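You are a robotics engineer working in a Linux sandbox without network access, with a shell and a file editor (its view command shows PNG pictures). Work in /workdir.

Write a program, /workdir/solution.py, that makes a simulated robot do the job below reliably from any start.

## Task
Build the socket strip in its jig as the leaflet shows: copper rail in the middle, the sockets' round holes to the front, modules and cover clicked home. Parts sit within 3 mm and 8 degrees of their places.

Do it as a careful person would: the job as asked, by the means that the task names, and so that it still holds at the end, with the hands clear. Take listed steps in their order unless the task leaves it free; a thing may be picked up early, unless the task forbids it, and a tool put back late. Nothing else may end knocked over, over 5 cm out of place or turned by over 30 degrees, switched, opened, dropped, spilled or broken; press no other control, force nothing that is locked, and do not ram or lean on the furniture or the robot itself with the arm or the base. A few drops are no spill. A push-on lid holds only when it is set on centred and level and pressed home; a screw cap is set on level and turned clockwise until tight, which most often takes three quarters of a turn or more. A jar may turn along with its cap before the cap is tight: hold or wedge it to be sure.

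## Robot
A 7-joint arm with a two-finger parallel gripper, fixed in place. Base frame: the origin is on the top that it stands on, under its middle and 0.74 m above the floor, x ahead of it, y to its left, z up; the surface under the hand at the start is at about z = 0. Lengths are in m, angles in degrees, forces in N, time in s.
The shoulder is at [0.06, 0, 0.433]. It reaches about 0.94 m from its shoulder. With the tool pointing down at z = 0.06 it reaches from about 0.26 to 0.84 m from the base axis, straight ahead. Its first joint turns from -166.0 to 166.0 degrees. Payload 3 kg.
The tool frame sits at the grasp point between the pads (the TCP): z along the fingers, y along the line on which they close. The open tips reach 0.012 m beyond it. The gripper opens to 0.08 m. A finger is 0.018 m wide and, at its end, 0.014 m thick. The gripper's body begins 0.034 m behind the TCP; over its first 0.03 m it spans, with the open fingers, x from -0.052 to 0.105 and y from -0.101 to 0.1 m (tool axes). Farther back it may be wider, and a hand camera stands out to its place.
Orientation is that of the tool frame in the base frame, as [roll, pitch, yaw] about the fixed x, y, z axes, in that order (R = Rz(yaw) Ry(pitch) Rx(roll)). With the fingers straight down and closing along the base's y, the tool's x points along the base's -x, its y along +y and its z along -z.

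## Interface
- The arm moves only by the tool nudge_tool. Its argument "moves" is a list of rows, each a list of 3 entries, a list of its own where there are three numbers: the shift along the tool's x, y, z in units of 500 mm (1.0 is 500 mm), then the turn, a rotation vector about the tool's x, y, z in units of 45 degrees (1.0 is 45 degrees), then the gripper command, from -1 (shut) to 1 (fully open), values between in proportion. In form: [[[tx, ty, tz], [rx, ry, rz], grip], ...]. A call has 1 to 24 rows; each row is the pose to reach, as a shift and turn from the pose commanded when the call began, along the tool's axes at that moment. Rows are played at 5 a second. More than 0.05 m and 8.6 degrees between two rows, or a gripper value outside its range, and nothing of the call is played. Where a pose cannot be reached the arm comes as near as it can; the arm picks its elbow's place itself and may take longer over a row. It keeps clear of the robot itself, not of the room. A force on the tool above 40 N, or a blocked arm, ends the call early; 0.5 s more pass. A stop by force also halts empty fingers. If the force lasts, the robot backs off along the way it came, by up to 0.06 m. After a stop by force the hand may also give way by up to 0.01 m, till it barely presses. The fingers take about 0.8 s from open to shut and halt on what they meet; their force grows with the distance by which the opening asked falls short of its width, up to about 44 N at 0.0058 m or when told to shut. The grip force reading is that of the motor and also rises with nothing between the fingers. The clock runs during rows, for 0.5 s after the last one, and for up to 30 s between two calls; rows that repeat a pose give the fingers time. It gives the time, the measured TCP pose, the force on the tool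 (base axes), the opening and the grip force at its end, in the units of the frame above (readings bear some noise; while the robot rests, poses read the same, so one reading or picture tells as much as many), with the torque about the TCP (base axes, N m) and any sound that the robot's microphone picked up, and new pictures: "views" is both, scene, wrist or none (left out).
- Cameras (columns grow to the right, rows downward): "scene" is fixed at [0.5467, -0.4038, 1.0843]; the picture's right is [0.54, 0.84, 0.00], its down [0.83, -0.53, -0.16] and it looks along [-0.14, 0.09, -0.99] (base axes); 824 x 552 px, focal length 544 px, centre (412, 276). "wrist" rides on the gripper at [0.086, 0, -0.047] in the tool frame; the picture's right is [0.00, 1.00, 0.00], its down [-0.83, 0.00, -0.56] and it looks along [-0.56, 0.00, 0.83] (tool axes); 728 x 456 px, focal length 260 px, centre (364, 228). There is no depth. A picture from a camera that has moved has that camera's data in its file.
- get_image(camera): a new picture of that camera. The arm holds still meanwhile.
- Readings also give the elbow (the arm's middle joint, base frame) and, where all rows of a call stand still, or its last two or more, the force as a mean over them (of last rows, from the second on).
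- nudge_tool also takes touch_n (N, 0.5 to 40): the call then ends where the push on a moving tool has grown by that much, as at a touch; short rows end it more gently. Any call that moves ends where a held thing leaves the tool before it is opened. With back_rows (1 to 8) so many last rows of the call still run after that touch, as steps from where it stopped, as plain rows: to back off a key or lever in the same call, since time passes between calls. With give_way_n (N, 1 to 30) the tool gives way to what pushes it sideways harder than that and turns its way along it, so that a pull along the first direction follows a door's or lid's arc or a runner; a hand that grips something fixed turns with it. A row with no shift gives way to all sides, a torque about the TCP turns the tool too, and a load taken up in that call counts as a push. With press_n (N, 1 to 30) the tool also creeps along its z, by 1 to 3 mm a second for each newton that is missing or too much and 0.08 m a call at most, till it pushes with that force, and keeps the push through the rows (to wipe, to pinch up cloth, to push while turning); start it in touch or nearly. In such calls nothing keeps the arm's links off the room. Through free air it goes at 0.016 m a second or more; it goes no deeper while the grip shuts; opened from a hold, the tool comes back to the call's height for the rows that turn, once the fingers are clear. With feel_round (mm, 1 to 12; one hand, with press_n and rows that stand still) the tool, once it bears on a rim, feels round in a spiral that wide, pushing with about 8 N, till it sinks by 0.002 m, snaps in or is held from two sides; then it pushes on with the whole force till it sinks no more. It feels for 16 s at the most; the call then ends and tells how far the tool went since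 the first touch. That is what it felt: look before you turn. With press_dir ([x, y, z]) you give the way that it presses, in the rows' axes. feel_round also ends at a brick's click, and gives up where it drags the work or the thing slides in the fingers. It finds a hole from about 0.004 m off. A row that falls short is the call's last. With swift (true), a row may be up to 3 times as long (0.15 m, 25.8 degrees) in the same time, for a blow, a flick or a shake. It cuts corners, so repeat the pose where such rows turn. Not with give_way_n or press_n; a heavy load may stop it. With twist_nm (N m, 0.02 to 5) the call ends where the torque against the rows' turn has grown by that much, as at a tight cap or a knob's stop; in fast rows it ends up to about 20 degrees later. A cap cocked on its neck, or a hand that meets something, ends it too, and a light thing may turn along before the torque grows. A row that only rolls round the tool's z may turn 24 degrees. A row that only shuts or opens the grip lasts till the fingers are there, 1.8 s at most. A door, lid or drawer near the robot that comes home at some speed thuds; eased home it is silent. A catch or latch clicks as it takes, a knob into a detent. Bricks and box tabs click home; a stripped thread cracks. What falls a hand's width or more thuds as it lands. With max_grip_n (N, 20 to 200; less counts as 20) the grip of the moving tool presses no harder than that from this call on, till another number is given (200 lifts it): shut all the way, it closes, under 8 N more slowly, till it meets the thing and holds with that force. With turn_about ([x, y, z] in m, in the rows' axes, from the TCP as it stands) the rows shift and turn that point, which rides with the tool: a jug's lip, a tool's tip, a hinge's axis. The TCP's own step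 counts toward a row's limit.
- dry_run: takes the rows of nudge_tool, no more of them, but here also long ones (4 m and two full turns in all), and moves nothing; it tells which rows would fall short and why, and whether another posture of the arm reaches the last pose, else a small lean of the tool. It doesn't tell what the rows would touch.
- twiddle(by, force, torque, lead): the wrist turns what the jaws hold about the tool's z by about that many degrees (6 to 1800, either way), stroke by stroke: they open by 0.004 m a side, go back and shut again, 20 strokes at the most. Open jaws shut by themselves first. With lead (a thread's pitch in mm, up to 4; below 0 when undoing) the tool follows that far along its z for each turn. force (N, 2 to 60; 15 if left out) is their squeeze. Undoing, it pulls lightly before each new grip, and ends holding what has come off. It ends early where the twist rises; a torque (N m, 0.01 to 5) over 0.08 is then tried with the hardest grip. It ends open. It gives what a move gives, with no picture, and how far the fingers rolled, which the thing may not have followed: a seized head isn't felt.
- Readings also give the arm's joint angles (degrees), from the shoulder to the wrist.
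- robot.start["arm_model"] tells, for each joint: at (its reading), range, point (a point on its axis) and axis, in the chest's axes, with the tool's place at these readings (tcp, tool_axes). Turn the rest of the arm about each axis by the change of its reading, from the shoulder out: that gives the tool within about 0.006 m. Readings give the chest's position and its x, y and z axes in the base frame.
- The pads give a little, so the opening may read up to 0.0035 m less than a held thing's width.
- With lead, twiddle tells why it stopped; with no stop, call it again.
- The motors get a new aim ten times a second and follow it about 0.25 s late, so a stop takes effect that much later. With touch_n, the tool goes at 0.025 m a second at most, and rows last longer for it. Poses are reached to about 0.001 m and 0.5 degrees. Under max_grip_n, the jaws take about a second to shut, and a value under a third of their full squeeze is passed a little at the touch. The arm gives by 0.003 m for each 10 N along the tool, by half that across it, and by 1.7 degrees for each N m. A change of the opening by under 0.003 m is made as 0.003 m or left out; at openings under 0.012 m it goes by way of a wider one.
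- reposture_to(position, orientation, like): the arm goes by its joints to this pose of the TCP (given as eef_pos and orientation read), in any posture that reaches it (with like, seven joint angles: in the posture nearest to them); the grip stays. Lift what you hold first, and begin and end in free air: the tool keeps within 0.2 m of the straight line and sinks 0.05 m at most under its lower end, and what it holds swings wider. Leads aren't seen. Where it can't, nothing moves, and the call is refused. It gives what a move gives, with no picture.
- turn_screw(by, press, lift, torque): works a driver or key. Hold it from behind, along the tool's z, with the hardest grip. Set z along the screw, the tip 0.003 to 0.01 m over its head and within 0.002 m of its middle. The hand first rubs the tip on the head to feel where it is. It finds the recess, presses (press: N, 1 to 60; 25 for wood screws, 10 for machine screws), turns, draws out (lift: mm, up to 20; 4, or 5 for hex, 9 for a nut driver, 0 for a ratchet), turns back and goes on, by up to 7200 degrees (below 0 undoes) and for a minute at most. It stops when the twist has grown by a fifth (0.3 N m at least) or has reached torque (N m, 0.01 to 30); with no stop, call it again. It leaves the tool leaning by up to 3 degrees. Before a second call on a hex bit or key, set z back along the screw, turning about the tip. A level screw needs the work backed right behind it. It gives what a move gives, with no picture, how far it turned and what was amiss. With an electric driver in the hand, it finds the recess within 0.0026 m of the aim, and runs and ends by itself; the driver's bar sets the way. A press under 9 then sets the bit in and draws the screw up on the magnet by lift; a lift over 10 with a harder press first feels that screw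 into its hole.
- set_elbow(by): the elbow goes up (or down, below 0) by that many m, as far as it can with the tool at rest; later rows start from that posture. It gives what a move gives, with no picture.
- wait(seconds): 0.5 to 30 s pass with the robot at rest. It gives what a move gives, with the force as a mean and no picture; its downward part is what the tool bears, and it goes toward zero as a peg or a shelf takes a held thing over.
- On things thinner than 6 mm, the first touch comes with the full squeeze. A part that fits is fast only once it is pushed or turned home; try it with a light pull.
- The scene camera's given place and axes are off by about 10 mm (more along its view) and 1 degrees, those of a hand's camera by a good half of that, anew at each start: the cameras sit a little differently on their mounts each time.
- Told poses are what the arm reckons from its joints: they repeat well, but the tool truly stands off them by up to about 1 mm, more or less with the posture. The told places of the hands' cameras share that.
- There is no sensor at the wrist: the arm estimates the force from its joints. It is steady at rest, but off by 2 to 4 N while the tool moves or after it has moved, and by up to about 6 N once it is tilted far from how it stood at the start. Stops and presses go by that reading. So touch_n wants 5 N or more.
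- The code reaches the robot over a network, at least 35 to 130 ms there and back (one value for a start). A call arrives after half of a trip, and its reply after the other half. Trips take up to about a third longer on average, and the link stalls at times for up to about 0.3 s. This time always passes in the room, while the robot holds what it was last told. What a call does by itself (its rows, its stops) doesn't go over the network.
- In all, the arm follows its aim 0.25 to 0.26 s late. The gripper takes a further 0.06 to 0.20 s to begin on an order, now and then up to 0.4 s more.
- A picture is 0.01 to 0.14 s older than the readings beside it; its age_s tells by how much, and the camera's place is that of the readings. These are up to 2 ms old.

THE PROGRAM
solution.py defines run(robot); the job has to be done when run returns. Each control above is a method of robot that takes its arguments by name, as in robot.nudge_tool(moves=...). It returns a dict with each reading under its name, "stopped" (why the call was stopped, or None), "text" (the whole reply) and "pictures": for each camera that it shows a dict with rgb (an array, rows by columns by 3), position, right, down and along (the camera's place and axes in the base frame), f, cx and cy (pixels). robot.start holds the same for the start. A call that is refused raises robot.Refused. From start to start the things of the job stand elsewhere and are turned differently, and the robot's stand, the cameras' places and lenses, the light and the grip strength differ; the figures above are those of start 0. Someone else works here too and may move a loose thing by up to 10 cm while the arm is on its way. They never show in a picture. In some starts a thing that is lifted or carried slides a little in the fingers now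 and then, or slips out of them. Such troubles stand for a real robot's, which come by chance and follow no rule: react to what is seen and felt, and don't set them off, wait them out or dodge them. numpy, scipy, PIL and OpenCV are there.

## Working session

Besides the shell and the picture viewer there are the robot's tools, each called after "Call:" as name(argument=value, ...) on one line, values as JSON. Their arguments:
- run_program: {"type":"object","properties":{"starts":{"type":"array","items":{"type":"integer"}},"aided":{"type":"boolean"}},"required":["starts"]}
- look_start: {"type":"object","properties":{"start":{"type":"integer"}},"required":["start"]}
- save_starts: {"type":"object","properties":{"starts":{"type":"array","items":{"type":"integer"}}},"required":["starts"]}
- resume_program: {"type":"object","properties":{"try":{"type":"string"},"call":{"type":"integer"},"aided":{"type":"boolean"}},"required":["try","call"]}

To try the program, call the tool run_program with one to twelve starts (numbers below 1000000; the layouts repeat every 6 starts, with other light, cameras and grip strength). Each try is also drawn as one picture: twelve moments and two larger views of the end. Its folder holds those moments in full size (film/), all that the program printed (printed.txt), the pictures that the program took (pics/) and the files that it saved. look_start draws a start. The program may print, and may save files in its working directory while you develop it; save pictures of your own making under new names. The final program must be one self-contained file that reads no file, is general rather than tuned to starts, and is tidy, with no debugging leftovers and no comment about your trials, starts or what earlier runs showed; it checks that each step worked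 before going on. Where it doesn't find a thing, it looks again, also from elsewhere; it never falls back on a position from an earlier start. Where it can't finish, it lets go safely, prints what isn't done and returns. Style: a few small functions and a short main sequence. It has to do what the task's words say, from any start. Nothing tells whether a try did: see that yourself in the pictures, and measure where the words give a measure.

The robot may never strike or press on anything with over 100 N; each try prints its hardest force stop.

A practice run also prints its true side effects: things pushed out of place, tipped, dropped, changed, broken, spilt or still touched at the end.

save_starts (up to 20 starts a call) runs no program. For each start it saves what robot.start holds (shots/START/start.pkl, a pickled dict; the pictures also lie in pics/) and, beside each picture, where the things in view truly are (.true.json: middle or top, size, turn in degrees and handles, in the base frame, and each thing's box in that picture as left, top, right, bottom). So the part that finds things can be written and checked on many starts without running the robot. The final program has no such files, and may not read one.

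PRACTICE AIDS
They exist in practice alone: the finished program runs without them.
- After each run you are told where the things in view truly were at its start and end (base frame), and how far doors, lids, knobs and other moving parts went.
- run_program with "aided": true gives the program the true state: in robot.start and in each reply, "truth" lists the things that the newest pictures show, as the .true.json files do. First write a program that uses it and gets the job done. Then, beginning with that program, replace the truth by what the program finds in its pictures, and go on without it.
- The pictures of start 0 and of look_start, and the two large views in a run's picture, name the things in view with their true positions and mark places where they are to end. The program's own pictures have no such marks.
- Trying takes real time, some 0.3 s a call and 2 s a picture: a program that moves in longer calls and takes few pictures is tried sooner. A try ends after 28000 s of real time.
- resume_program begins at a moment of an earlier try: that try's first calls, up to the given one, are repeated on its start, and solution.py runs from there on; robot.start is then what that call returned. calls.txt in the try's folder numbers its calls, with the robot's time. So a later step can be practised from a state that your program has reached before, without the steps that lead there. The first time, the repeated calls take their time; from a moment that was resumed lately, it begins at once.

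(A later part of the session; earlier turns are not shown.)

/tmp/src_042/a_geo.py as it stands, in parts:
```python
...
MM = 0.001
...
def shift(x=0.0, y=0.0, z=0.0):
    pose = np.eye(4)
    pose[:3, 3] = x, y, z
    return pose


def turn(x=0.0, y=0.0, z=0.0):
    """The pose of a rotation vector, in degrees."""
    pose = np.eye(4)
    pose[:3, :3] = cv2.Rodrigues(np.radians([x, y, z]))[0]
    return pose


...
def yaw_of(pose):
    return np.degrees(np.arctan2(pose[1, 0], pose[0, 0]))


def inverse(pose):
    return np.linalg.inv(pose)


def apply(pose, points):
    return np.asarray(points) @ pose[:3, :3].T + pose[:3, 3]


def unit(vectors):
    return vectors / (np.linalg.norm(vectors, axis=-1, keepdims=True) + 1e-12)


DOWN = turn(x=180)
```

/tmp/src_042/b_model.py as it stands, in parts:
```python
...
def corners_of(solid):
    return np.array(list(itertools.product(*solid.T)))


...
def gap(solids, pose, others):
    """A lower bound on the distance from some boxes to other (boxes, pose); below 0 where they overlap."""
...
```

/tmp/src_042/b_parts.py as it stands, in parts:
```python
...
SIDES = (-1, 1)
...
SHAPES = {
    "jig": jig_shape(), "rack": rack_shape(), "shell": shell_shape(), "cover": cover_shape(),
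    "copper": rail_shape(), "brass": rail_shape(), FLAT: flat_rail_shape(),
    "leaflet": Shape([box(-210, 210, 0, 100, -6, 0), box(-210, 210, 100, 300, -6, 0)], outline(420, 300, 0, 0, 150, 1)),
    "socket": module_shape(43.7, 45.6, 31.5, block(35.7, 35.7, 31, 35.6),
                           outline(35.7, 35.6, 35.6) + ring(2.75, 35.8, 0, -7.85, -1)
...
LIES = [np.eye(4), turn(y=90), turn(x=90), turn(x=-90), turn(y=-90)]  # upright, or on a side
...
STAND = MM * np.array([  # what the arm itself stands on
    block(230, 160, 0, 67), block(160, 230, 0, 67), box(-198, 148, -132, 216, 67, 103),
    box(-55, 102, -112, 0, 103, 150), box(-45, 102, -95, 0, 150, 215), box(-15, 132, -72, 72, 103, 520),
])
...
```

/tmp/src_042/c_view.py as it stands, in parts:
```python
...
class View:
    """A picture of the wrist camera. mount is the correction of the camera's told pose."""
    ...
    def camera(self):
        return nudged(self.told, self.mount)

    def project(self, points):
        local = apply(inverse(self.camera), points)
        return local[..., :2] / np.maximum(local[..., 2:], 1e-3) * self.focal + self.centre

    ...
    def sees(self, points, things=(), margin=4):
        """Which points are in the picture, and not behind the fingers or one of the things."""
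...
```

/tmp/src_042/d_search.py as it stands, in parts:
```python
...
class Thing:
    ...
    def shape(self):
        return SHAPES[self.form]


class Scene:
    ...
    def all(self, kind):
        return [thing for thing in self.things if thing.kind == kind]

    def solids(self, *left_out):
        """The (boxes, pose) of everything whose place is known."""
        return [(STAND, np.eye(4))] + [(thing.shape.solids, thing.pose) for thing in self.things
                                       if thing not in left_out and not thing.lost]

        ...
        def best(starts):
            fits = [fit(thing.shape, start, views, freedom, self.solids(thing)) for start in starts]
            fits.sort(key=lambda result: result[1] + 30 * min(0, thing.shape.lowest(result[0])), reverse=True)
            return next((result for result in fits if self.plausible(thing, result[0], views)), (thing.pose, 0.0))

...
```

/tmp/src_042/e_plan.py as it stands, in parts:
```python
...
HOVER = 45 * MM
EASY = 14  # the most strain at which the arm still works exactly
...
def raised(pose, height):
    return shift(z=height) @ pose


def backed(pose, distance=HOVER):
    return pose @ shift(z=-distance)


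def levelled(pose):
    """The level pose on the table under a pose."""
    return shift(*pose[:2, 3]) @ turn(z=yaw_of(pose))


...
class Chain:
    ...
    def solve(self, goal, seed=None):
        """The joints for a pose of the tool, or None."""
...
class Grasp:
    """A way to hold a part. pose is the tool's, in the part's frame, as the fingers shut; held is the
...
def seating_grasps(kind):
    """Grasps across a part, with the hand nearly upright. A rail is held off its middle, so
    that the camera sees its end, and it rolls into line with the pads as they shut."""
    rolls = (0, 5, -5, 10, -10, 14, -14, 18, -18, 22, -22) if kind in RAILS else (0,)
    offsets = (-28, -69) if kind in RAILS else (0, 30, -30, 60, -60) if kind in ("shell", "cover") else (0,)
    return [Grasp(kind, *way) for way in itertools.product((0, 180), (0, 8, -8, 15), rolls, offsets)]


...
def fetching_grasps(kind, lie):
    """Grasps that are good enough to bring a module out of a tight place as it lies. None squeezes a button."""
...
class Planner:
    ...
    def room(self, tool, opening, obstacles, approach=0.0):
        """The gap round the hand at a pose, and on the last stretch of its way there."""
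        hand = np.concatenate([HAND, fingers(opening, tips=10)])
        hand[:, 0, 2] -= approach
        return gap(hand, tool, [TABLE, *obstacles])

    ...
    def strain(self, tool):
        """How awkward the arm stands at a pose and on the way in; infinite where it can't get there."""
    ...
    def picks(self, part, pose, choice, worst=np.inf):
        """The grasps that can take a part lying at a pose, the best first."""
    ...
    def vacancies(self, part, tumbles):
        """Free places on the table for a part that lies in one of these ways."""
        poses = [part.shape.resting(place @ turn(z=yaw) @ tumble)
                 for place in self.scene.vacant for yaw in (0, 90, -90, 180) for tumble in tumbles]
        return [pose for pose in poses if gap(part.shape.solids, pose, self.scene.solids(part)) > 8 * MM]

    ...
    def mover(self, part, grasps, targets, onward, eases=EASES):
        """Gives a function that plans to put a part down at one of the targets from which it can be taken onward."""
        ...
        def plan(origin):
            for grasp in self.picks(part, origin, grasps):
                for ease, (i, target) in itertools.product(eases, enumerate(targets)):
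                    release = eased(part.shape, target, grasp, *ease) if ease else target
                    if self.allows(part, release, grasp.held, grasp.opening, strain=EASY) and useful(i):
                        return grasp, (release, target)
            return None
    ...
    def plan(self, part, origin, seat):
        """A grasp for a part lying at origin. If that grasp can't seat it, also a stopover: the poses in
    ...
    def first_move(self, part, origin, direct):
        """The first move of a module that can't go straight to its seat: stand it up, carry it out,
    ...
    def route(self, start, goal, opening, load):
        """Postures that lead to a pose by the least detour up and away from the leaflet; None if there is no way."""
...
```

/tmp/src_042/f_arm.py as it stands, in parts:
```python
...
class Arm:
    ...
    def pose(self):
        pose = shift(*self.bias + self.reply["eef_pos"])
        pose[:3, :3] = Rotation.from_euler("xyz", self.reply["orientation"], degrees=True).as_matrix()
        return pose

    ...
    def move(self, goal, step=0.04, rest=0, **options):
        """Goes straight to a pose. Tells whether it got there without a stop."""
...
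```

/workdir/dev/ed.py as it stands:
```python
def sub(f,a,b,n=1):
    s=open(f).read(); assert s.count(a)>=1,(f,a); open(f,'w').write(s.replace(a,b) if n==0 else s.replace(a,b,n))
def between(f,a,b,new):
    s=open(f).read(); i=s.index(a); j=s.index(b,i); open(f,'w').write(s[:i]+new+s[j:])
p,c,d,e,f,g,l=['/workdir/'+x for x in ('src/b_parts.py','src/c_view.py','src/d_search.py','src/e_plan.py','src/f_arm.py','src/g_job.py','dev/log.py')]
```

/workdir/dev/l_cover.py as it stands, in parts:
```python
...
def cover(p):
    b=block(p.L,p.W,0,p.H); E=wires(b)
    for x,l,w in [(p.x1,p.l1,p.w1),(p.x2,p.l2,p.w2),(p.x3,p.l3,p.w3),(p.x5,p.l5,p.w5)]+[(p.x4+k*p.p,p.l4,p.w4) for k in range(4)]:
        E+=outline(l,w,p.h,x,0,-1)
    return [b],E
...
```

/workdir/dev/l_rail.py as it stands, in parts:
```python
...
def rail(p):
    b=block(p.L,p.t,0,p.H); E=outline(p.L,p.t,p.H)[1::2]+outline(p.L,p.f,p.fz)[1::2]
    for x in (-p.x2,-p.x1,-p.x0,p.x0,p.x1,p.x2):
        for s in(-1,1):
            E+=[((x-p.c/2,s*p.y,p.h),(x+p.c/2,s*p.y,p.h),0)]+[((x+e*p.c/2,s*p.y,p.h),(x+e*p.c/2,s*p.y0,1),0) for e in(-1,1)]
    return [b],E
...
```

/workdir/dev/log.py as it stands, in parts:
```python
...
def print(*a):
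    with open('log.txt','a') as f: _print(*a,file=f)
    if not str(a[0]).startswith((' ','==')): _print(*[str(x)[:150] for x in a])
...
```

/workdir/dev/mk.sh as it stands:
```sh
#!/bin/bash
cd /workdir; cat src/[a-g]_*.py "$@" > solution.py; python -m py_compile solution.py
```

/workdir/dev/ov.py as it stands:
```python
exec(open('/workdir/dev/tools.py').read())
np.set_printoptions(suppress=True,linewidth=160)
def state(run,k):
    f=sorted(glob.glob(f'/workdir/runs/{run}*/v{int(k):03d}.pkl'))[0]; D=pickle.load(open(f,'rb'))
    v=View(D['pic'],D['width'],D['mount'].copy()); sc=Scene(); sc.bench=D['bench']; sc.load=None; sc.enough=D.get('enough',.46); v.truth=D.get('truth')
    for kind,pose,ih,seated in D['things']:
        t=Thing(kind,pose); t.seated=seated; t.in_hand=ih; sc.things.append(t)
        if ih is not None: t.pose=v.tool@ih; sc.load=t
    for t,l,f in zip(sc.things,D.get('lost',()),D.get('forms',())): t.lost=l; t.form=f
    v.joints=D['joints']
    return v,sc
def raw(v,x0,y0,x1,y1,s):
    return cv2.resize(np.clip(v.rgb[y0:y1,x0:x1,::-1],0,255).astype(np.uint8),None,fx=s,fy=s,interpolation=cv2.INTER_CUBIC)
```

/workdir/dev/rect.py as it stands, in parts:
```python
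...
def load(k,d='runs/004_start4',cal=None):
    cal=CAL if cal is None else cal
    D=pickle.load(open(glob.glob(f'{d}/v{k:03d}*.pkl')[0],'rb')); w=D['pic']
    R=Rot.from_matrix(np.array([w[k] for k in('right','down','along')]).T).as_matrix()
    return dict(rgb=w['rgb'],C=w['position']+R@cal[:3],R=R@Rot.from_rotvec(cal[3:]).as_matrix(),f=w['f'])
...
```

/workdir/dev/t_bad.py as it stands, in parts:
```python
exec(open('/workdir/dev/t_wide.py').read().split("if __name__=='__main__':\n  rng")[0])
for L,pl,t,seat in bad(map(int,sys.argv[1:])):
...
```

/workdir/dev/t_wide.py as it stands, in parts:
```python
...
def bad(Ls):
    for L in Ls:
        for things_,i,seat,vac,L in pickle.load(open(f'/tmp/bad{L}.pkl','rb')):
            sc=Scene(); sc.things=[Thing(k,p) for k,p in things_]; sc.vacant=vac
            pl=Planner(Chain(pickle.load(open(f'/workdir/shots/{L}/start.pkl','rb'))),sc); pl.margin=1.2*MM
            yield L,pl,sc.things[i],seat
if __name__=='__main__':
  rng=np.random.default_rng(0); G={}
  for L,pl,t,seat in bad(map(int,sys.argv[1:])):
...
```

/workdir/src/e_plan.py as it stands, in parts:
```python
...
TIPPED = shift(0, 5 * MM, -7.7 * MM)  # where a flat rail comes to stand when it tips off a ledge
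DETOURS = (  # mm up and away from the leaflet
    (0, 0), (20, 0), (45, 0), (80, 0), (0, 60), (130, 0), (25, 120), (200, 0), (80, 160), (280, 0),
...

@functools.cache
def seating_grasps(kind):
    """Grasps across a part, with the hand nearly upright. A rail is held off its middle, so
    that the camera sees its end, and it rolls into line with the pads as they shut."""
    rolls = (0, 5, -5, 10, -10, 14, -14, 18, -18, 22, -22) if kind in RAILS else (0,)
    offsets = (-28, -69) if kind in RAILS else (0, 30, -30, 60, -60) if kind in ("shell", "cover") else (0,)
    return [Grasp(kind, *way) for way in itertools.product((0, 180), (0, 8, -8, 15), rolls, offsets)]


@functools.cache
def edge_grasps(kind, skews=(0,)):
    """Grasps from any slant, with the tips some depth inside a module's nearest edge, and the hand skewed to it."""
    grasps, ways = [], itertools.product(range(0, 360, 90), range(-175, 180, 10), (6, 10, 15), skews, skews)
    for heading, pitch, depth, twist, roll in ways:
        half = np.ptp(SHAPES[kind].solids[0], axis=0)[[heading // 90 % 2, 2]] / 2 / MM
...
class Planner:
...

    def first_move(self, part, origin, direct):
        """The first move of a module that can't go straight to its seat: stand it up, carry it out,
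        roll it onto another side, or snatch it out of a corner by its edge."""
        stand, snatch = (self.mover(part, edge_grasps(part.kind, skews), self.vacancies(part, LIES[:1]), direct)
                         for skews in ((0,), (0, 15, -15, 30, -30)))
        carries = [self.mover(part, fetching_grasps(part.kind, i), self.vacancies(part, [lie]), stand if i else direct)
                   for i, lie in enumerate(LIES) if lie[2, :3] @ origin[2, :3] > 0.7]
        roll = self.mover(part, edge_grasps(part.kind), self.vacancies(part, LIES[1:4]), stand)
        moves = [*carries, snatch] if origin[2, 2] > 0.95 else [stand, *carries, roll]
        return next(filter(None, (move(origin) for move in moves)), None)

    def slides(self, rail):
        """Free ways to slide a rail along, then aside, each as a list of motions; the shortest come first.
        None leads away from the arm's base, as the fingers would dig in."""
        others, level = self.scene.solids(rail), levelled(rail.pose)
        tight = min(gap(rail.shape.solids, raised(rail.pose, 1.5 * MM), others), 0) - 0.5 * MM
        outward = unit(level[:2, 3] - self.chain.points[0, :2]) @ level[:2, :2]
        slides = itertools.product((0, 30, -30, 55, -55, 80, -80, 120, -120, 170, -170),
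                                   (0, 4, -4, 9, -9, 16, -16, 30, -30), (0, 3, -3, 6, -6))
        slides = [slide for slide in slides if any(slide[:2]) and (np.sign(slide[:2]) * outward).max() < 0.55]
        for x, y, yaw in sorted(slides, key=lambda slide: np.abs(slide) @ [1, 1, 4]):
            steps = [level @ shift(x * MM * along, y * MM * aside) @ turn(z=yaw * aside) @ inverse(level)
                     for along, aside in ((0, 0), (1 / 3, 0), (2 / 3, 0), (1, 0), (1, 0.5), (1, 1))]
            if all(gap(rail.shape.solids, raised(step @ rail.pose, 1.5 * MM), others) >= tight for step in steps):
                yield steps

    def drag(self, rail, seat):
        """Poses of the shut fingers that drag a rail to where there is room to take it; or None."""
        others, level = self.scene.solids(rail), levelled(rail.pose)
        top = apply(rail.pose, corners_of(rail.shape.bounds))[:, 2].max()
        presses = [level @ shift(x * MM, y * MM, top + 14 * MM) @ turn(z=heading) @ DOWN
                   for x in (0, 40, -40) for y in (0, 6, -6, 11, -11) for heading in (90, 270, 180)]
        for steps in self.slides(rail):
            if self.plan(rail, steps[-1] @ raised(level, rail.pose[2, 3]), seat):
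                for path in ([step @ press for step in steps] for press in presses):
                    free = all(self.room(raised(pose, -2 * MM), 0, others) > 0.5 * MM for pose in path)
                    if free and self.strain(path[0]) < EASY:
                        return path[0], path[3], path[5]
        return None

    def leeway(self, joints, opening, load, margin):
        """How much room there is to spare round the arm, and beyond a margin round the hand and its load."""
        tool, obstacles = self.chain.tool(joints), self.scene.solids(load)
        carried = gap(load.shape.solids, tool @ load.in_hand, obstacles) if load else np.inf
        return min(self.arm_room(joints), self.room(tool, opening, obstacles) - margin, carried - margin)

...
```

```bash
cd /workdir; cat > dev/t_press.py <<'EOF'
exec(open('/workdir/dev/t_wide.py').read().split("if __name__=='__main__':\n  rng")[0])
def presses(pl,t):
    level=levelled(t.pose); top=apply(t.pose,corners_of(t.shape.bounds))[:,2].max(); others=pl.scene.solids(t)
    reach=np.ptp(t.shape.solids[0],axis=0)[:2]/MM/2-8
    out=[]
    for a,b,h,p,side in itertools.product((0,1,-1),(0,1,-1),range(0,360,15),(0,15,-15,-25,30,45,55),(0,1,-1)):
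        T=level@shift(a*reach[0]*MM,b*reach[1]*MM,top)@turn(z=h)@DOWN@turn(y=p)@shift(np.sign(p)*9*MM,47*side*MM,-12*MM)
        r=pl.room(T,.08*abs(side),others,HOVER)
        if r>0: out.append((r,(a,b,h,p,side),T))
    return sorted(out,key=lambda x:-x[0])
def extra():
    for L,pl,t,seat in bad([5]):
        for x,y in ((143,-72),(222,8)):
            t.pose=shift(x*MM,y*MM)@turn(z=7)
            for o in pl.scene.things:
                if o is not t and o.kind=='socket' and o.pose[2,3]<.005: o.lost=True
            yield L,pl,t,seat
        break
if __name__=='__main__':
  for L,pl,t,seat in itertools.chain(extra() if '0' in sys.argv else [],bad(map(int,sys.argv[1:]))):
    if np.linalg.norm(t.pose[:2,3])>.8: continue
    t0=time.time(); P=presses(pl,t); best=[]
    for r,w,T in P[:80]:
        s=pl.strain(T)
        if s<EASY: best.append((round(r*1000),w,round(s)))
        if len(best)>1: break
    print(L,t.kind,(t.pose[:2,3]*1000).round(),round(yaw_of(t.pose)),len(P),str(best).replace(' ',''),flush=True)
EOF
(python dev/t_press.py 0 1 2 3 > /tmp/o1.txt &  python dev/t_press.py 4 5 > /tmp/o2.txt; wait); cat /tmp/o1.txt /tmp/o2.txt
```

```text
5 socket [143. -72.] 7 9 [(11,(1,-1,165,55,-1),4),(8,(1,-1,180,45,-1),7)]
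5 socket [222.   8.] 7 6 []
1 switch [ 139. -130.] 115 80 [(6,(-1,1,330,55,1),5),(6,(-1,1,345,55,1),3)]
1 boot [ 103. -128.] 116 8 [(3,(-1,1,330,55,1),3),(2,(0,1,330,55,1),3)]
1 boot [ 140. -131.] 127 126 [(11,(-1,1,330,55,1),4),(11,(0,1,330,55,1),4)]
1 boot [  81. -142.] 116 48 [(12,(-1,-1,330,55,1),3),(12,(0,-1,330,55,1),3)]
2 socket [169. -76.] 26 44 [(12,(1,-1,150,45,-1),5),(11,(0,-1,120,55,0),0)]
2 socket [192. -97.] 21 339 [(31,(1,-1,120,45,0),0),(26,(1,-1,105,55,0),2)]
2 socket [173. -63.] 1 20 [(16,(1,-1,165,45,-1),4),(14,(1,-1,150,55,-1),2)]
3 socket [211.  26.] 7 77 [(2,(1,-1,75,55,1),14),(0,(-1,-1,90,55,1),11)]
3 socket [218.  36.] 16 84 [(2,(-1,0,255,55,-1),10)]
3 socket [209.  37.] 6 54 []
3 socket [254.  62.] 5 88 [(13,(1,1,255,55,0),7),(10,(1,1,270,45,0),10)]
3 socket [218.  17.] 6 130 [(11,(1,-1,75,55,1),13),(4,(0,-1,195,30,-1),13)]
3 socket [312.  44.] 14 19 [(4,(-1,0,255,55,1),9),(0,(-1,1,255,55,1),8)]
3 socket [182.  12.] 7 21 [(1,(-1,-1,165,55,-1),1),(1,(1,-1,165,45,-1),1)]
3 socket [220.  44.] 10 69 []
3 socket [161. -51.] 10 45 [(23,(1,-1,180,45,-1),6),(22,(1,-1,180,55,-1),5)]
4 socket [ 117. -115.] 0 7 [(3,(-1,-1,90,55,1),3),(3,(0,-1,90,55,1),4)]
4 socket [163.  37.] 35 22 [(21,(1,-1,150,55,-1),1),(14,(1,-1,165,45,-1),2)]
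4 surge [694.  11.] -25 243 [(17,(-1,1,150,55,-1),6),(17,(0,1,150,55,-1),6)]
5 socket [ 130. -129.] -7 101 [(14,(1,-1,105,55,1),4),(14,(1,-1,105,55,0),2)]
5 socket [164. -95.] 8 84 [(20,(1,-1,135,55,0),0),(16,(1,0,180,45,-1),7)]
5 socket [157. -81.] 6 33 [(16,(1,-1,180,45,-1),7),(12,(1,-1,165,45,-1),5)]
5 socket [164. -50.] 1 9 [(8,(1,-1,165,45,-1),3),(7,(0,-1,165,55,-1),3)]
5 socket [176. -90.] 13 125 [(16,(0,0,165,45,-1),5),(16,(0,-1,165,45,-1),6)]
5 socket [ 139. -114.] 11 65 [(10,(1,-1,150,55,-1),5),(10,(1,-1,180,55,-1),8)]
5 socket [255.  17.] 4 4 [(6,(1,1,225,55,1),3),(5,(0,1,225,55,1),3)]
5 socket [159.  15.] 9 0 []
5 socket [210.  17.] 13 4 []
5 socket [ 143. -114.] -3 80 [(12,(1,1,180,55,-1),5),(12,(1,0,180,55,-1),6)]
5 socket [219.  23.] 2 11 [(0,(1,1,240,55,0),5)]
5 socket [224.  -3.] 17 9 []
5 socket [228.  19.] 12 8 [(4,(1,1,210,55,1),1),(0,(1,1,240,55,0),6)]
```

```bash
cd /workdir; python - <<'EOF'
exec(open('dev/ed.py').read())
# drop the snatch
between(e,'@functools.cache\ndef edge_grasps','@functools.cache\ndef flat_grasps','''@functools.cache
def righting_grasps(kind):
    """Grasps from any slant, with the tips some depth inside a module's nearest edge."""
    grasps = []
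    for heading, pitch, depth in itertools.product(range(0, 360, 90), range(-175, 180, 10), (6, 10, 15)):
        half = np.ptp(SHAPES[kind].solids[0], axis=0)[[heading // 90 % 2, 2]] / 2 / MM
        back, core = turn(y=-pitch)[::2, 2], np.maximum(half - depth, 0)
        x, z = np.clip(40 * back, -core, core) + 12 * back
        grasps.append(Grasp(kind, heading, pitch, 0, -x, shift(z=(half[1] + z) * MM)))
        grasps[-1].cost = 140 - 5 * depth
    return grasps


''')
between(e,'    def first_move','    def drag','''    def first_move(self, part, origin, direct):
        """The first move of a module that can't go straight to its seat:
        stand it up, carry it out, or roll it onto another side."""
        stand = self.mover(part, righting_grasps(part.kind), self.vacancies(part, LIES[:1]), direct)
        carries = [self.mover(part, fetching_grasps(part.kind, i), self.vacancies(part, [lie]), stand if i else direct)
                   for i, lie in enumerate(LIES) if lie[2, :3] @ origin[2, :3] > 0.7]
        roll = self.mover(part, righting_grasps(part.kind), self.vacancies(part, LIES[1:4]), stand)
        moves = carries if origin[2, 2] > 0.95 else [stand, *carries, roll]
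        return next(filter(None, (move(origin) for move in moves)), None)

    def glides(self, part, steps):
        """Whether a part can slide through some motions without running into anything."""
        others = self.scene.solids(part)
        gaps = (gap(part.shape.solids, raised(step @ part.pose, 1.5 * MM), others) for step in steps)
        tight = min(next(gaps), 0) - 0.5 * MM
        return all(room >= tight for room in gaps)

    def slides(self, rail):
        """Free ways to slide a rail along, then aside, each as a list of motions; the shortest come first.
        None leads away from the arm's base, as the fingers would dig in."""
        level = levelled(rail.pose)
        outward = unit(level[:2, 3] - self.chain.points[0, :2]) @ level[:2, :2]
        slides = itertools.product((0, 30, -30, 55, -55, 80, -80, 120, -120, 170, -170),
                                   (0, 4, -4, 9, -9, 16, -16, 30, -30), (0, 3, -3, 6, -6))
        slides = [slide for slide in slides if any(slide[:2]) and (np.sign(slide[:2]) * outward).max() < 0.55]
        for x, y, yaw in sorted(slides, key=lambda slide: np.abs(slide) @ [1, 1, 4]):
            steps = [level @ shift(x * MM * along, y * MM * aside) @ turn(z=yaw * aside) @ inverse(level)
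                     for along, aside in ((0, 0), (1 / 3, 0), (2 / 3, 0), (1, 0), (1, 0.5), (1, 1))]
            if self.glides(rail, steps):
                yield steps

''')
sub(e,'    def leeway(self','''    def outlets(self, part):
        """Straight ways for a module to where an upright hand has room for it, each as a direction and a motion."""
        for length, direction in itertools.product((0.1, 0.14, 0.07), yaw_of(part.pose) + np.arange(0, 360, 15)):
            steps = [shift(*turn(z=direction)[:3, 0] * way) for way in np.linspace(0, length, 8)]
            grasps = self.picks(part, steps[-1] @ levelled(part.pose), seating_grasps(part.kind))
            if self.glides(part, steps) and any(grasps):
                yield direction, steps[-1]

    def strokes(self, part):
        """Paths on which the cover's end goes over a module like a cap, or in beside it, and draws it away."""
        corners = apply(part.pose, corners_of(part.shape.bounds))
        middle = shift(*corners.mean(axis=0)[:2], corners[:, 2].max() - 16 * MM)
        ways = itertools.product((0, 15, -15, 30, -30), self.outlets(part), (0, *SIDES))
        for skew, (direction, motion), side in ways:
            frame = middle @ turn(z=direction + 180 - 90 * side + skew)
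            ahead, aside, _ = apply(inverse(frame), corners).max(axis=0)
            if side or aside < 24 * MM:
                start = frame @ (shift(12 * MM, side * (aside + 36 * MM)) if side else shift(ahead + 11 * MM))
                entry = start @ shift(-50 * MM * abs(side))
                path = raised(entry, HOVER), entry, start, motion @ start, motion @ entry, raised(motion @ entry, HOVER)
                yield [pose @ RAKE for pose in path]

    def rake(self, cover, part):
        """A grasp for the cover, and the poses in which it draws a module out of a tight place; or None."""
        others = self.scene.solids(cover, part)
        grasps = [grasp for grasp in self.picks(cover, cover.pose, seating_grasps("cover")) if abs(grasp.offset) > 50]
        for path in self.strokes(part):
            poses = np.linspace(path[:-1], path[1:], 5).reshape(-1, 4, 4)
            if all(gap(cover.shape.solids, pose, others) > 4 * MM for pose in poses):
                for grasp in grasps:
                    flip = turn(z=180 * (grasp.pose[0, 3] > 0))
                    if (all(self.room(pose @ flip @ grasp.held, grasp.width, others) > 5 * MM for pose in poses)
                            and all(self.strain(pose @ flip @ grasp.held) < EASY for pose in path[1:-1])):
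                        return grasp, [pose @ flip for pose in path]
        return None

    def leeway(self''')
sub(e,'abs(grasp.offset) > 50','abs(grasp.pose[0, 3]) > 0.05')
sub(e,'DETOURS = (','RAKE = turn(y=6) @ shift(-167.5 * MM)  # the cover as a rake, seen from the lower edge of its far end\nDETOURS = (')
EOF
cat > dev/t_rake.py <<'EOF'
exec(open('/workdir/dev/t_press.py').read().split("if __name__=='__main__':\n  for L,pl")[0])
for L,pl,t,seat in itertools.chain(extra() if '0' in sys.argv else [],bad(map(int,sys.argv[1:]))):
    t0=time.time(); cov=pl.scene.all('cover')[0]; pl.margin=2.5*MM; r=pl.rake(cov,t); out=''
    if r:
        g,P=r; tip=[p@turn(z=180*(g.pose[0,3]>0))@inverse(RAKE) for p in P]; d=(P[3]-P[2])[:2,3]
        cov.in_hand=inverse(g.held); ro=pl.route(pl.chain.solve(backed(cov.pose@g.pose)),P[0]@g.held,.057,cov)
        out=f"{'cap' if np.allclose(P[1],P[2]) else 'side'} az{yaw_of(tip[2]):.0f} dir{np.degrees(np.arctan2(d[1],d[0])):.0f} len{np.linalg.norm(d)*1000:.0f} {g.way} route {ro and len(ro)}"
    print(L,t.kind,(t.pose[:2,3]*1000).round(),round(yaw_of(t.pose)),out or f'NONE {len(list(pl.outlets(t)))}',f'{time.time()-t0:.0f}s',flush=True)
EOF
head -5 dev/data.py dev/tools.py; dev/mk.sh; (python dev/t_rake.py 0 1 2 3 > /tmp/o1.txt &  python dev/t_rake.py 4 5 > /tmp/o2.txt; wait); cat /tmp/o1.txt /tmp/o2.txt
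```

```text
==> dev/data.py <==
exec(open('/workdir/dev/tools.py').read())
import json
np.set_printoptions(suppress=True,linewidth=160)
NAMES={'bottom shell':'shell','brass rail':'rail','copper rail':'rail','cord boot':'boot','socket module':'socket','switch module':'switch','breaker module':'breaker','charger module':'charger','surge module':'surge','strip cover':'cover'}
def tpose(t):

==> dev/tools.py <==
import pickle,glob,sys,os
for f in sorted(glob.glob('/workdir/src/[a-e]_*.py')): exec(open(f).read())
MOUNT4=np.array([3.27,3.91,2.43,-0.227,0.038,-0.062])
def loadv(d,k,mount):
    D=pickle.load(open(glob.glob(f'/workdir/runs/{d}/v{k:03d}*.pkl')[0],'rb')); v=View(D['pic'],D['width'],mount); v.name=f'{d}/{k}'; v.truth=D.get('truth'); return v
5 socket [143. -72.] 7 NONE 2 4s
5 socket [222.   8.] 7 NONE 2 4s
1 socket [ 178. -857.] 71 NONE 6 40s
1 socket [ 155. -865.] 67 NONE 9 55s
1 socket [ 180. -852.] 76 NONE 7 37s
1 socket [ 216. -873.] 99 side az-111 dir144 len100 (180, 0, 0, -60) route 1 30s
1 switch [ 139. -130.] 115 side az175 dir-65 len100 (0, 8, 0, 60) route 1 6s
1 boot [ 103. -128.] 116 NONE 11 10s
1 boot [ 140. -131.] 127 side az157 dir-113 len100 (180, 0, 0, 60) route 2 8s
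1 boot [  81. -142.] 116 NONE 10 10s
2 socket [169. -76.] 26 NONE 1 3s
2 socket [192. -97.] 21 cap az111 dir-69 len70 (180, 0, 0, -60) route 2 5s
2 socket [173. -63.] 1 NONE 2 4s
3 socket [211.  26.] 7 NONE 2 5s
3 socket [218.  36.] 16 NONE 3 6s
3 socket [209.  37.] 6 NONE 1 5s
3 socket [254.  62.] 5 cap az-85 dir95 len140 (0, 8, 0, 60) route 5 13s
3 socket [218.  17.] 6 NONE 4 7s
3 socket [312.  44.] 14 NONE 1 3s
3 socket [182.  12.] 7 NONE 2 4s
3 socket [220.  44.] 10 NONE 3 6s
3 socket [161. -51.] 10 NONE 5 6s
4 socket [ 117. -115.] 0 NONE 8 7s
4 socket [163.  37.] 35 NONE 3 6s
4 surge [694.  11.] -25 NONE 11 26s
5 socket [ 130. -129.] -7 side az98 dir-22 len100 (180, 0, 0, -60) route 3 5s
5 socket [164. -95.] 8 NONE 4 4s
5 socket [157. -81.] 6 NONE 1 3s
5 socket [164. -50.] 1 NONE 0 3s
5 socket [176. -90.] 13 NONE 1 3s
5 socket [ 139. -114.] 11 NONE 4 7s
5 socket [255.  17.] 4 NONE 3 5s
5 socket [159.  15.] 9 NONE 1 3s
5 socket [210.  17.] 13 NONE 1 4s
5 socket [ 143. -114.] -3 NONE 5 8s
5 socket [219.  23.] 2 NONE 2 4s
5 socket [224.  -3.] 17 NONE 1 4s
5 socket [228.  19.] 12 NONE 2 5s
```

```bash
cd /workdir; cat > dev/t_rake2.py <<'EOF'
exec(open('/workdir/dev/t_press.py').read().split("if __name__=='__main__':\n  for L,pl")[0])
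for L,pl,t,seat in extra():
    cov=pl.scene.all('cover')[0]; pl.margin=2.5*MM; O=[o for o in pl.scene.things if o not in (cov,t) and not o.lost]; names=['stand']+[o.kind for o in O]; others=pl.scene.solids(cov,t)
    print([(round(d),(m@t.pose)[:2,3].round(3)) for d,m in pl.outlets(t)],[(o.kind,o.pose[:2,3].round(3)) for o in O[:3]])
    grasps=[g for g in pl.picks(cov,cov.pose,seating_grasps('cover')) if abs(g.pose[0,3])>.05]; print(len(grasps))
    R=[]
    for path in pl.strokes(t):
        w=min((gap(cov.shape.solids,p,[o]),i,n) for i,p in enumerate(path) for o,n in zip(others,names))
        R.append((round(w[0]*1000),w[1:],round(yaw_of(path[2])),np.allclose(path[1],path[2]),path))
    for r in sorted(R,key=lambda r:-r[0])[:5]:
        print(r[:4],[(g.way,round(1000*min(pl.room(p@turn(z=180*(g.pose[0,3]>0))@g.held,g.width,others) for p in r[4])),[round(min(99,pl.strain(p@turn(z=180*(g.pose[0,3]>0))@g.held))) for p in r[4][2:4]]) for g in grasps[:2]])
EOF
python dev/t_rake2.py
```

```text
[(307, array([ 0.203, -0.152])), (322, array([ 0.253, -0.158]))] [('shell', array([ 0.4 , -0.25])), ('brass', array([ 0.434, -0.265])), ('copper', array([ 0.434, -0.25 ]))]
15
(-27, (0, 'leaflet'), -173, False) [((180, 0, 0, -60), -85, [99, 99]), ((180, 0, 0, 60), -85, [99, 99])]
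(-36, (2, 'stand'), 82, False) [((180, 0, 0, -60), 60, [99, 3]), ((180, 0, 0, 60), 28, [99, 2])]
(-37, (0, 'stand'), 97, True) [((180, 0, 0, -60), 45, [99, 1]), ((180, 0, 0, 60), 18, [99, 2])]
(-41, (2, 'stand'), -143, False) [((180, 0, 0, -60), -102, [99, 99]), ((180, 0, 0, 60), -102, [99, 99])]
(-47, (2, 'stand'), 37, False) [((180, 0, 0, -60), -24, [99, 99]), ((180, 0, 0, 60), -50, [99, 99])]
[(82, array([0.241, 0.147])), (97, array([0.205, 0.147]))] [('shell', array([ 0.4 , -0.25])), ('brass', array([ 0.434, -0.265])), ('copper', array([ 0.434, -0.25 ]))]
15
(13, (1, 'leaflet'), -83, True) [((180, 0, 0, -60), -9, [99, 18]), ((180, 0, 0, 60), -9, [99, 4])]
(13, (1, 'leaflet'), -83, True) [((180, 0, 0, -60), -9, [99, 19]), ((180, 0, 0, 60), -9, [99, 2])]
(-18, (5, 'leaflet'), 172, False) [((180, 0, 0, -60), -107, [99, 99]), ((180, 0, 0, 60), -107, [99, 99])]
(-18, (5, 'leaflet'), 172, False) [((180, 0, 0, -60), -108, [99, 99]), ((180, 0, 0, 60), -108, [99, 99])]
(-35, (4, 'stand'), 22, False) [((180, 0, 0, -60), -122, [99, 99]), ((180, 0, 0, 60), -122, [99, 99])]
```

```bash
cd /workdir; python - <<'EOF'
exec(open('dev/ed.py').read())
between(e,'    def outlets','    def leeway(self','''    def strokes(self, part):
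        """Ways for the cover's end to go over a module like a cap, or in beside it, and draw it away.
        Each is the cover's path and the module's motion; the straightest come first."""
        corners = apply(part.pose, corners_of(part.shape.bounds))
        middle = shift(*corners.mean(axis=0)[:2], corners[:, 2].max() - 16 * MM) @ turn(z=yaw_of(part.pose))
        ways = itertools.product((0, 15, -15, 30, -30), (0.12, 0.08, 0.16, 0.05), (0, *SIDES), range(0, 360, 15))
        for skew, length, side, yaw in ways:
            frame = middle @ turn(z=yaw)
            ahead, aside, _ = apply(inverse(frame), corners).max(axis=0)
            motion = shift(*(frame @ turn(z=90 * side + skew))[:3, 0] * -length)
            if (side or aside < 24 * MM) and self.glides(part, np.linspace(np.eye(4), motion, 8)):
                start = frame @ (shift(12 * MM, side * (aside + 36 * MM)) if side else shift(ahead + 11 * MM))
                entry = start @ shift(-50 * MM * abs(side))
                path = raised(entry, HOVER), entry, start, motion @ start, motion @ entry, raised(motion @ entry, HOVER)
                yield path @ RAKE, motion

    def rake(self, cover, part, seat):
        """A grasp for the cover, and the poses in which it draws a module out of a tight place; or None."""
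        others = self.scene.solids(cover, part)
        grasps = [grasp for grasp in self.picks(cover, cover.pose, seating_grasps("cover")) if abs(grasp.pose[0, 3]) > 0.05]
        for path, motion in self.strokes(part):
            poses = np.linspace(path[:-1], path[1:], 5).reshape(-1, 4, 4)
            if all(gap(cover.shape.solids, pose, others) > 4 * MM for pose in poses):
                for grasp in grasps:
                    flip = turn(z=180 * (grasp.pose[0, 3] > 0))
                    if (all(self.room(pose @ flip @ grasp.held, grasp.width, others) > 5 * MM for pose in poses)
                            and all(self.strain(pose @ flip @ grasp.held) < EASY for pose in path[1:-1])):
                        if self.plan(part, motion @ part.pose, seat):
                            return grasp, path @ flip
                        break
        return None

''')
sub('dev/t_rake.py','pl.rake(cov,t)','pl.rake(cov,t,seat)')
sub('dev/t_rake.py',"f'NONE {len(list(pl.outlets(t)))}'","'NONE'")
EOF
(python dev/t_rake.py 0 1 2 3 > /tmp/o1.txt &  python dev/t_rake.py 4 5 > /tmp/o2.txt; wait); cat /tmp/o1.txt /tmp/o2.txt
```

```text
Still running in the background as job /tmp/bash_jobs.1000/616593c72e01 (pid 12234).
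```

```bash
cat /tmp/o1.txt /tmp/o2.txt
```

```text
5 socket [143. -72.] 7 NONE 15s
5 socket [222.   8.] 7 NONE 58s
1 socket [ 178. -857.] 71 NONE 249s
4 socket [ 117. -115.] 0 NONE 7s
4 socket [163.  37.] 35 NONE 21s
4 surge [694.  11.] -25 NONE 100s
5 socket [ 130. -129.] -7 side az98 dir8 len120 (180, 0, 0, -60) route 3 5s
5 socket [164. -95.] 8 NONE 11s
5 socket [157. -81.] 6 NONE 8s
5 socket [164. -50.] 1 NONE 7s
5 socket [176. -90.] 13 NONE 10s
5 socket [ 139. -114.] 11 side az116 dir11 len50 (180, 0, 0, -60) route 2 14s
5 socket [255.  17.] 4 side az-101 dir19 len120 (180, 8, 0, 60) route 4 84s
5 socket [159.  15.] 9 NONE 9s
5 socket [210.  17.] 13 NONE 43s
5 socket [ 143. -114.] -3 side az117 dir-153 len80 (180, 0, 0, -60) route 2 5s
5 socket [219.  23.] 2 NONE 73s
5 socket [224.  -3.] 17 NONE 28s
5 socket [228.  19.] 12 NONE 60s
```

```bash
kill -- -$(cat /tmp/bash_jobs.1000/616593c72e01/pid); cd /workdir; cat > dev/t_rake2.py <<'EOF'
exec(open('/workdir/dev/t_press.py').read().split("if __name__=='__main__':\n  for L,pl")[0])
for L,pl,t,seat in extra():
    cov=pl.scene.all('cover')[0]; pl.margin=2.5*MM; O=[o for o in pl.scene.things if o not in (cov,t) and not o.lost]; names=['stand']+[o.kind for o in O]; others=pl.scene.solids(cov,t)
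    grasps=[g for g in pl.picks(cov,cov.pose,seating_grasps('cover')) if abs(g.pose[0,3])>.05]; print([g.way for g in grasps])
    R=[]
    for path,m in pl.strokes(t):
        w=min((gap(cov.shape.solids,p,[o]),i,n) for i,p in enumerate(path) for o,n in zip(others,names))
        R.append((round(w[0]*1000),w[1:],round(yaw_of(path[2])),np.allclose(path[1],path[2]),(m[:2,3]*1000).round(),path))
    print(len(R))
    for r in sorted([r for r in R if r[2]>0],key=lambda r:-r[0])[:7]:
        print(r[:5],[(round(1000*min(pl.room(p@turn(z=180*(g.pose[0,3]>0))@g.held,g.width,others) for p in r[5])),[round(min(99,pl.strain(p@turn(z=180*(g.pose[0,3]>0))@g.held))) for p in r[5][2:4]]) for g in grasps[:4]])
EOF
timeout 300 python dev/t_rake2.py
```

```text
[(180, 0, 0, -60), (180, 0, 0, 60), (180, 8, 0, 60), (180, -8, 0, 60), (180, 8, 0, -60), (180, -8, 0, -60), (180, 15, 0, -60), (0, 0, 0, -60), (0, 0, 0, 60), (0, -8, 0, 60), (0, -8, 0, -60), (0, 8, 0, -60), (0, 8, 0, 60), (0, 15, 0, -60), (0, 15, 0, 60)]
465
(14, (2, 'stand'), 172, False, array([20., 46.])) [(12, [15, 12]), (12, [27, 12]), (15, [2, 3]), (8, [99, 99])]
(14, (2, 'stand'), 172, False, array([31., 39.])) [(17, [15, 8]), (17, [27, 8]), (16, [2, 0]), (14, [99, 99])]
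(11, (3, 'stand'), 172, False, array([ 7., 50.])) [(8, [15, 16]), (8, [27, 16]), (12, [2, 7]), (5, [99, 99])]
(6, (4, 'leaflet'), 172, False, array([49., 63.])) [(-3, [15, 5]), (-3, [27, 5]), (0, [2, 0]), (-6, [99, 99])]
(0, (4, 'leaflet'), 172, False, array([31., 74.])) [(-12, [15, 99]), (-12, [27, 99]), (-9, [2, 2]), (-16, [99, 99])]
(0, (1, 'leaflet'), 142, False, array([ -22., -158.])) [(13, [11, 1]), (13, [11, 1]), (13, [2, 0]), (12, [99, 99])]
(-1, (4, 'leaflet'), 172, False, array([11., 79.])) [(-17, [15, 99]), (-17, [27, 99]), (-14, [2, 99]), (-21, [99, 99])]
[(180, 0, 0, -60), (180, 0, 0, 60), (180, 8, 0, 60), (180, -8, 0, 60), (180, 8, 0, -60), (180, -8, 0, -60), (180, 15, 0, -60), (0, 0, 0, -60), (0, 0, 0, 60), (0, -8, 0, 60), (0, -8, 0, -60), (0, 8, 0, -60), (0, 8, 0, 60), (0, 15, 0, -60), (0, 15, 0, 60)]
749
(11, (1, 'leaflet'), 97, True, array([  15., -119.])) [(21, [99, 2]), (21, [99, 3]), (26, [24, 0]), (15, [99, 99])]
(11, (3, 'leaflet'), 97, True, array([  6., -50.])) [(21, [99, 99]), (21, [99, 99]), (26, [24, 12]), (15, [99, 99])]
(11, (1, 'leaflet'), 97, True, array([ -17., -119.])) [(21, [99, 7]), (21, [99, 7]), (26, [24, 0]), (15, [99, 99])]
(11, (1, 'leaflet'), 97, True, array([-11., -79.])) [(21, [99, 99]), (21, [99, 99]), (26, [24, 7]), (15, [99, 99])]
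(11, (1, 'leaflet'), 97, True, array([ -7., -50.])) [(21, [99, 99]), (21, [99, 99]), (26, [24, 15]), (15, [99, 99])]
(11, (1, 'leaflet'), 97, True, array([-20., -46.])) [(21, [99, 99]), (21, [99, 99]), (26, [24, 18]), (15, [99, 99])]
(10, (3, 'leaflet'), 97, True, array([ 10., -79.])) [(21, [99, 26]), (21, [99, 26]), (26, [24, 3]), (15, [99, 99])]
```

```bash
cd /workdir; cat > /tmp/v.py <<'EOF'
exec(open('/workdir/dev/ov.py').read())
# find low views that look at the stand's foot
R=[]
for f in glob.glob('/workdir/runs/04[012]*/v*.pkl'):
    D=pickle.load(open(f,'rb')); v=View(D['pic'],D['width'],D['mount'].copy()); c=v.camera[:3,3]
    p=unit(c*[1,1,0])*.1+[0,0,.02]
    if c[2]<.2 and v.sees(p[None],[(STAND[2:],np.eye(4))],40)[0]: R.append((round((c[2]-.02)/np.linalg.norm((c-p)[:2]),2),f,c.round(2).tolist()))
R.sort(); 
for r in R[:40:3]: print(r)
pickle.dump(R,open('/tmp/R.pkl','wb'))
EOF
python /tmp/v.py
```

```text
(np.float64(0.26), '/workdir/runs/042_start73/v056.pkl', [0.35, -0.35, 0.12])
(np.float64(0.39), '/workdir/runs/041_start65/v036.pkl', [0.31, -0.08, 0.11])
(np.float64(0.45), '/workdir/runs/041_start65/v004.pkl', [0.4, -0.29, 0.2])
(np.float64(0.87), '/workdir/runs/041_start57/v037.pkl', [0.25, -0.03, 0.15])
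(np.float64(0.94), '/workdir/runs/040_start51/v030.pkl', [0.25, -0.02, 0.16])
```

```bash
cd /workdir; cat > /tmp/v.py <<'EOF'
exec(open('/workdir/dev/ov.py').read())
ims=[]
for run,k in (('042_start73',56),('041_start65',36),('042_start71',36),('041_start65',4)):
    v,sc=state(run,k); im=np.clip(255*(v.rgb[...,::-1]/255)**.6,0,255).astype(np.uint8).copy()
    a=np.linspace(0,6.283,90)
    for p in v.project(np.c_[.115*np.cos(a),.115*np.sin(a),0*a]): 
        if abs(p).max()<2000: cv2.circle(im,tuple(p.round().astype(int)),1,(0,0,255),-1)
    ims.append(im)
cv2.imwrite('/tmp/a.png',np.vstack([np.hstack(ims[:2]),np.hstack(ims[2:])]))
EOF
python /tmp/v.py
```

```text
(no output)
```

View /tmp/a.png

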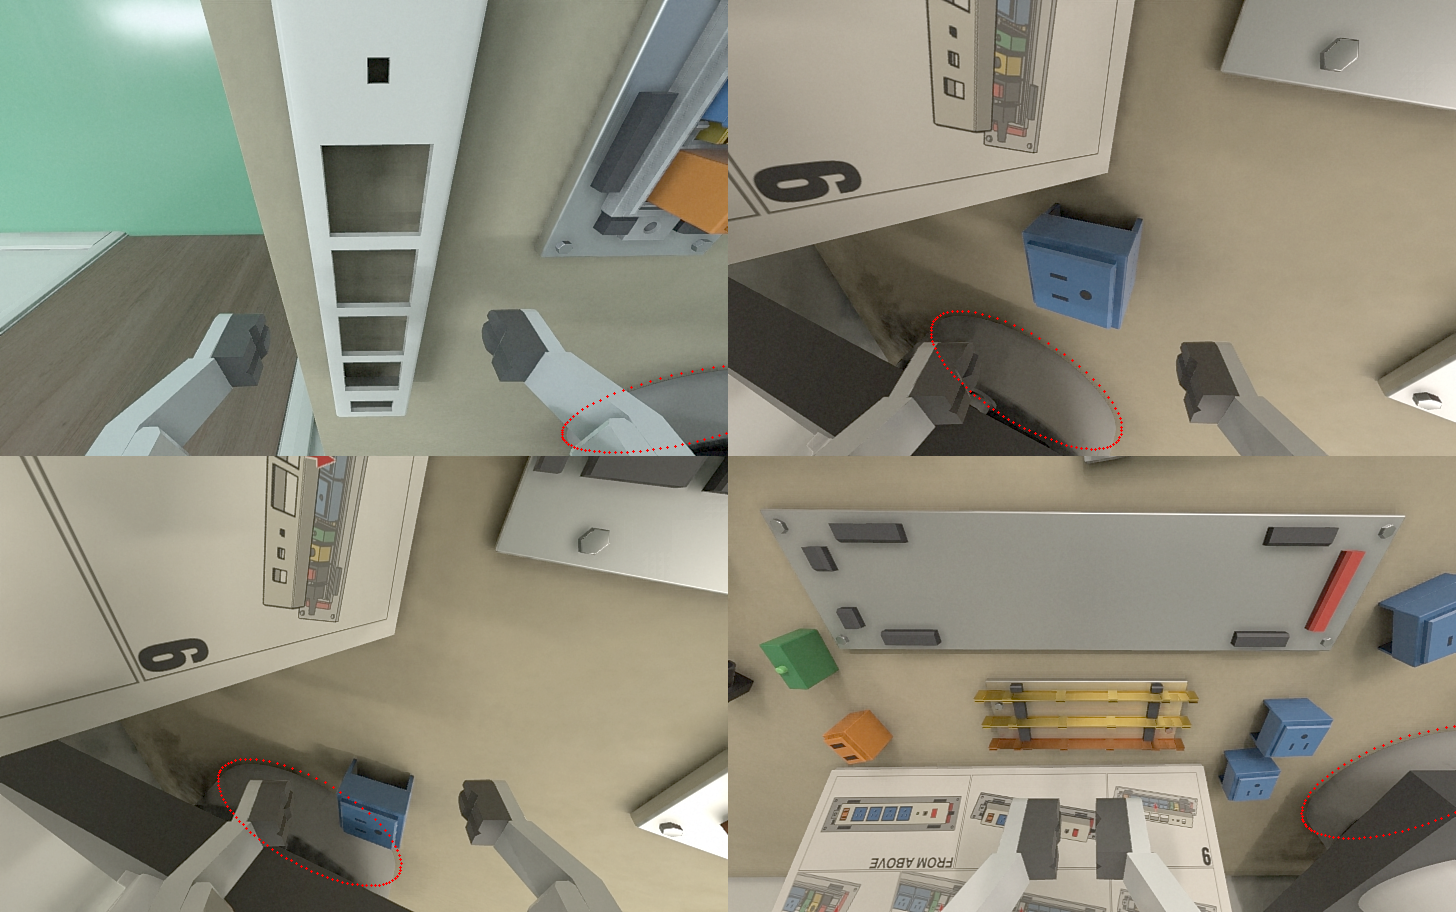

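```bash
cd /workdir; cat > /tmp/v.py <<'EOF'
exec(open('/workdir/dev/ov.py').read())
ims=[]
for run,k,b in (('042_start73',56,(500,326,728,456)),('041_start65',36,(180,300,408,430)),('042_start71',36,(180,290,408,420)),('041_start65',4,(500,260,728,390))):
    v,sc=state(run,k); v.rgb=255*np.clip(v.rgb/170,0,1)**.6; im=raw(v,*b,3)
    a=np.linspace(0,6.283,120)
    for r,z,c in ((.115,0,(0,0,255)),(.115,.01,(0,200,0)),(.06,.01,(255,0,0)),(.06,.067,(255,0,255))):
      for p in (v.project(np.c_[r*np.cos(a),r*np.sin(a),0*a+z])-b[:2])*3+1: 
        if abs(p).max()<3000: cv2.circle(im,tuple(p.round().astype(int)),1,c,-1)
    ims.append(im)
cv2.imwrite('/tmp/a.png',np.vstack([np.hstack(ims[:2]),np.hstack(ims[2:])]))
EOF
python /tmp/v.py
```

```text
(no output)
```

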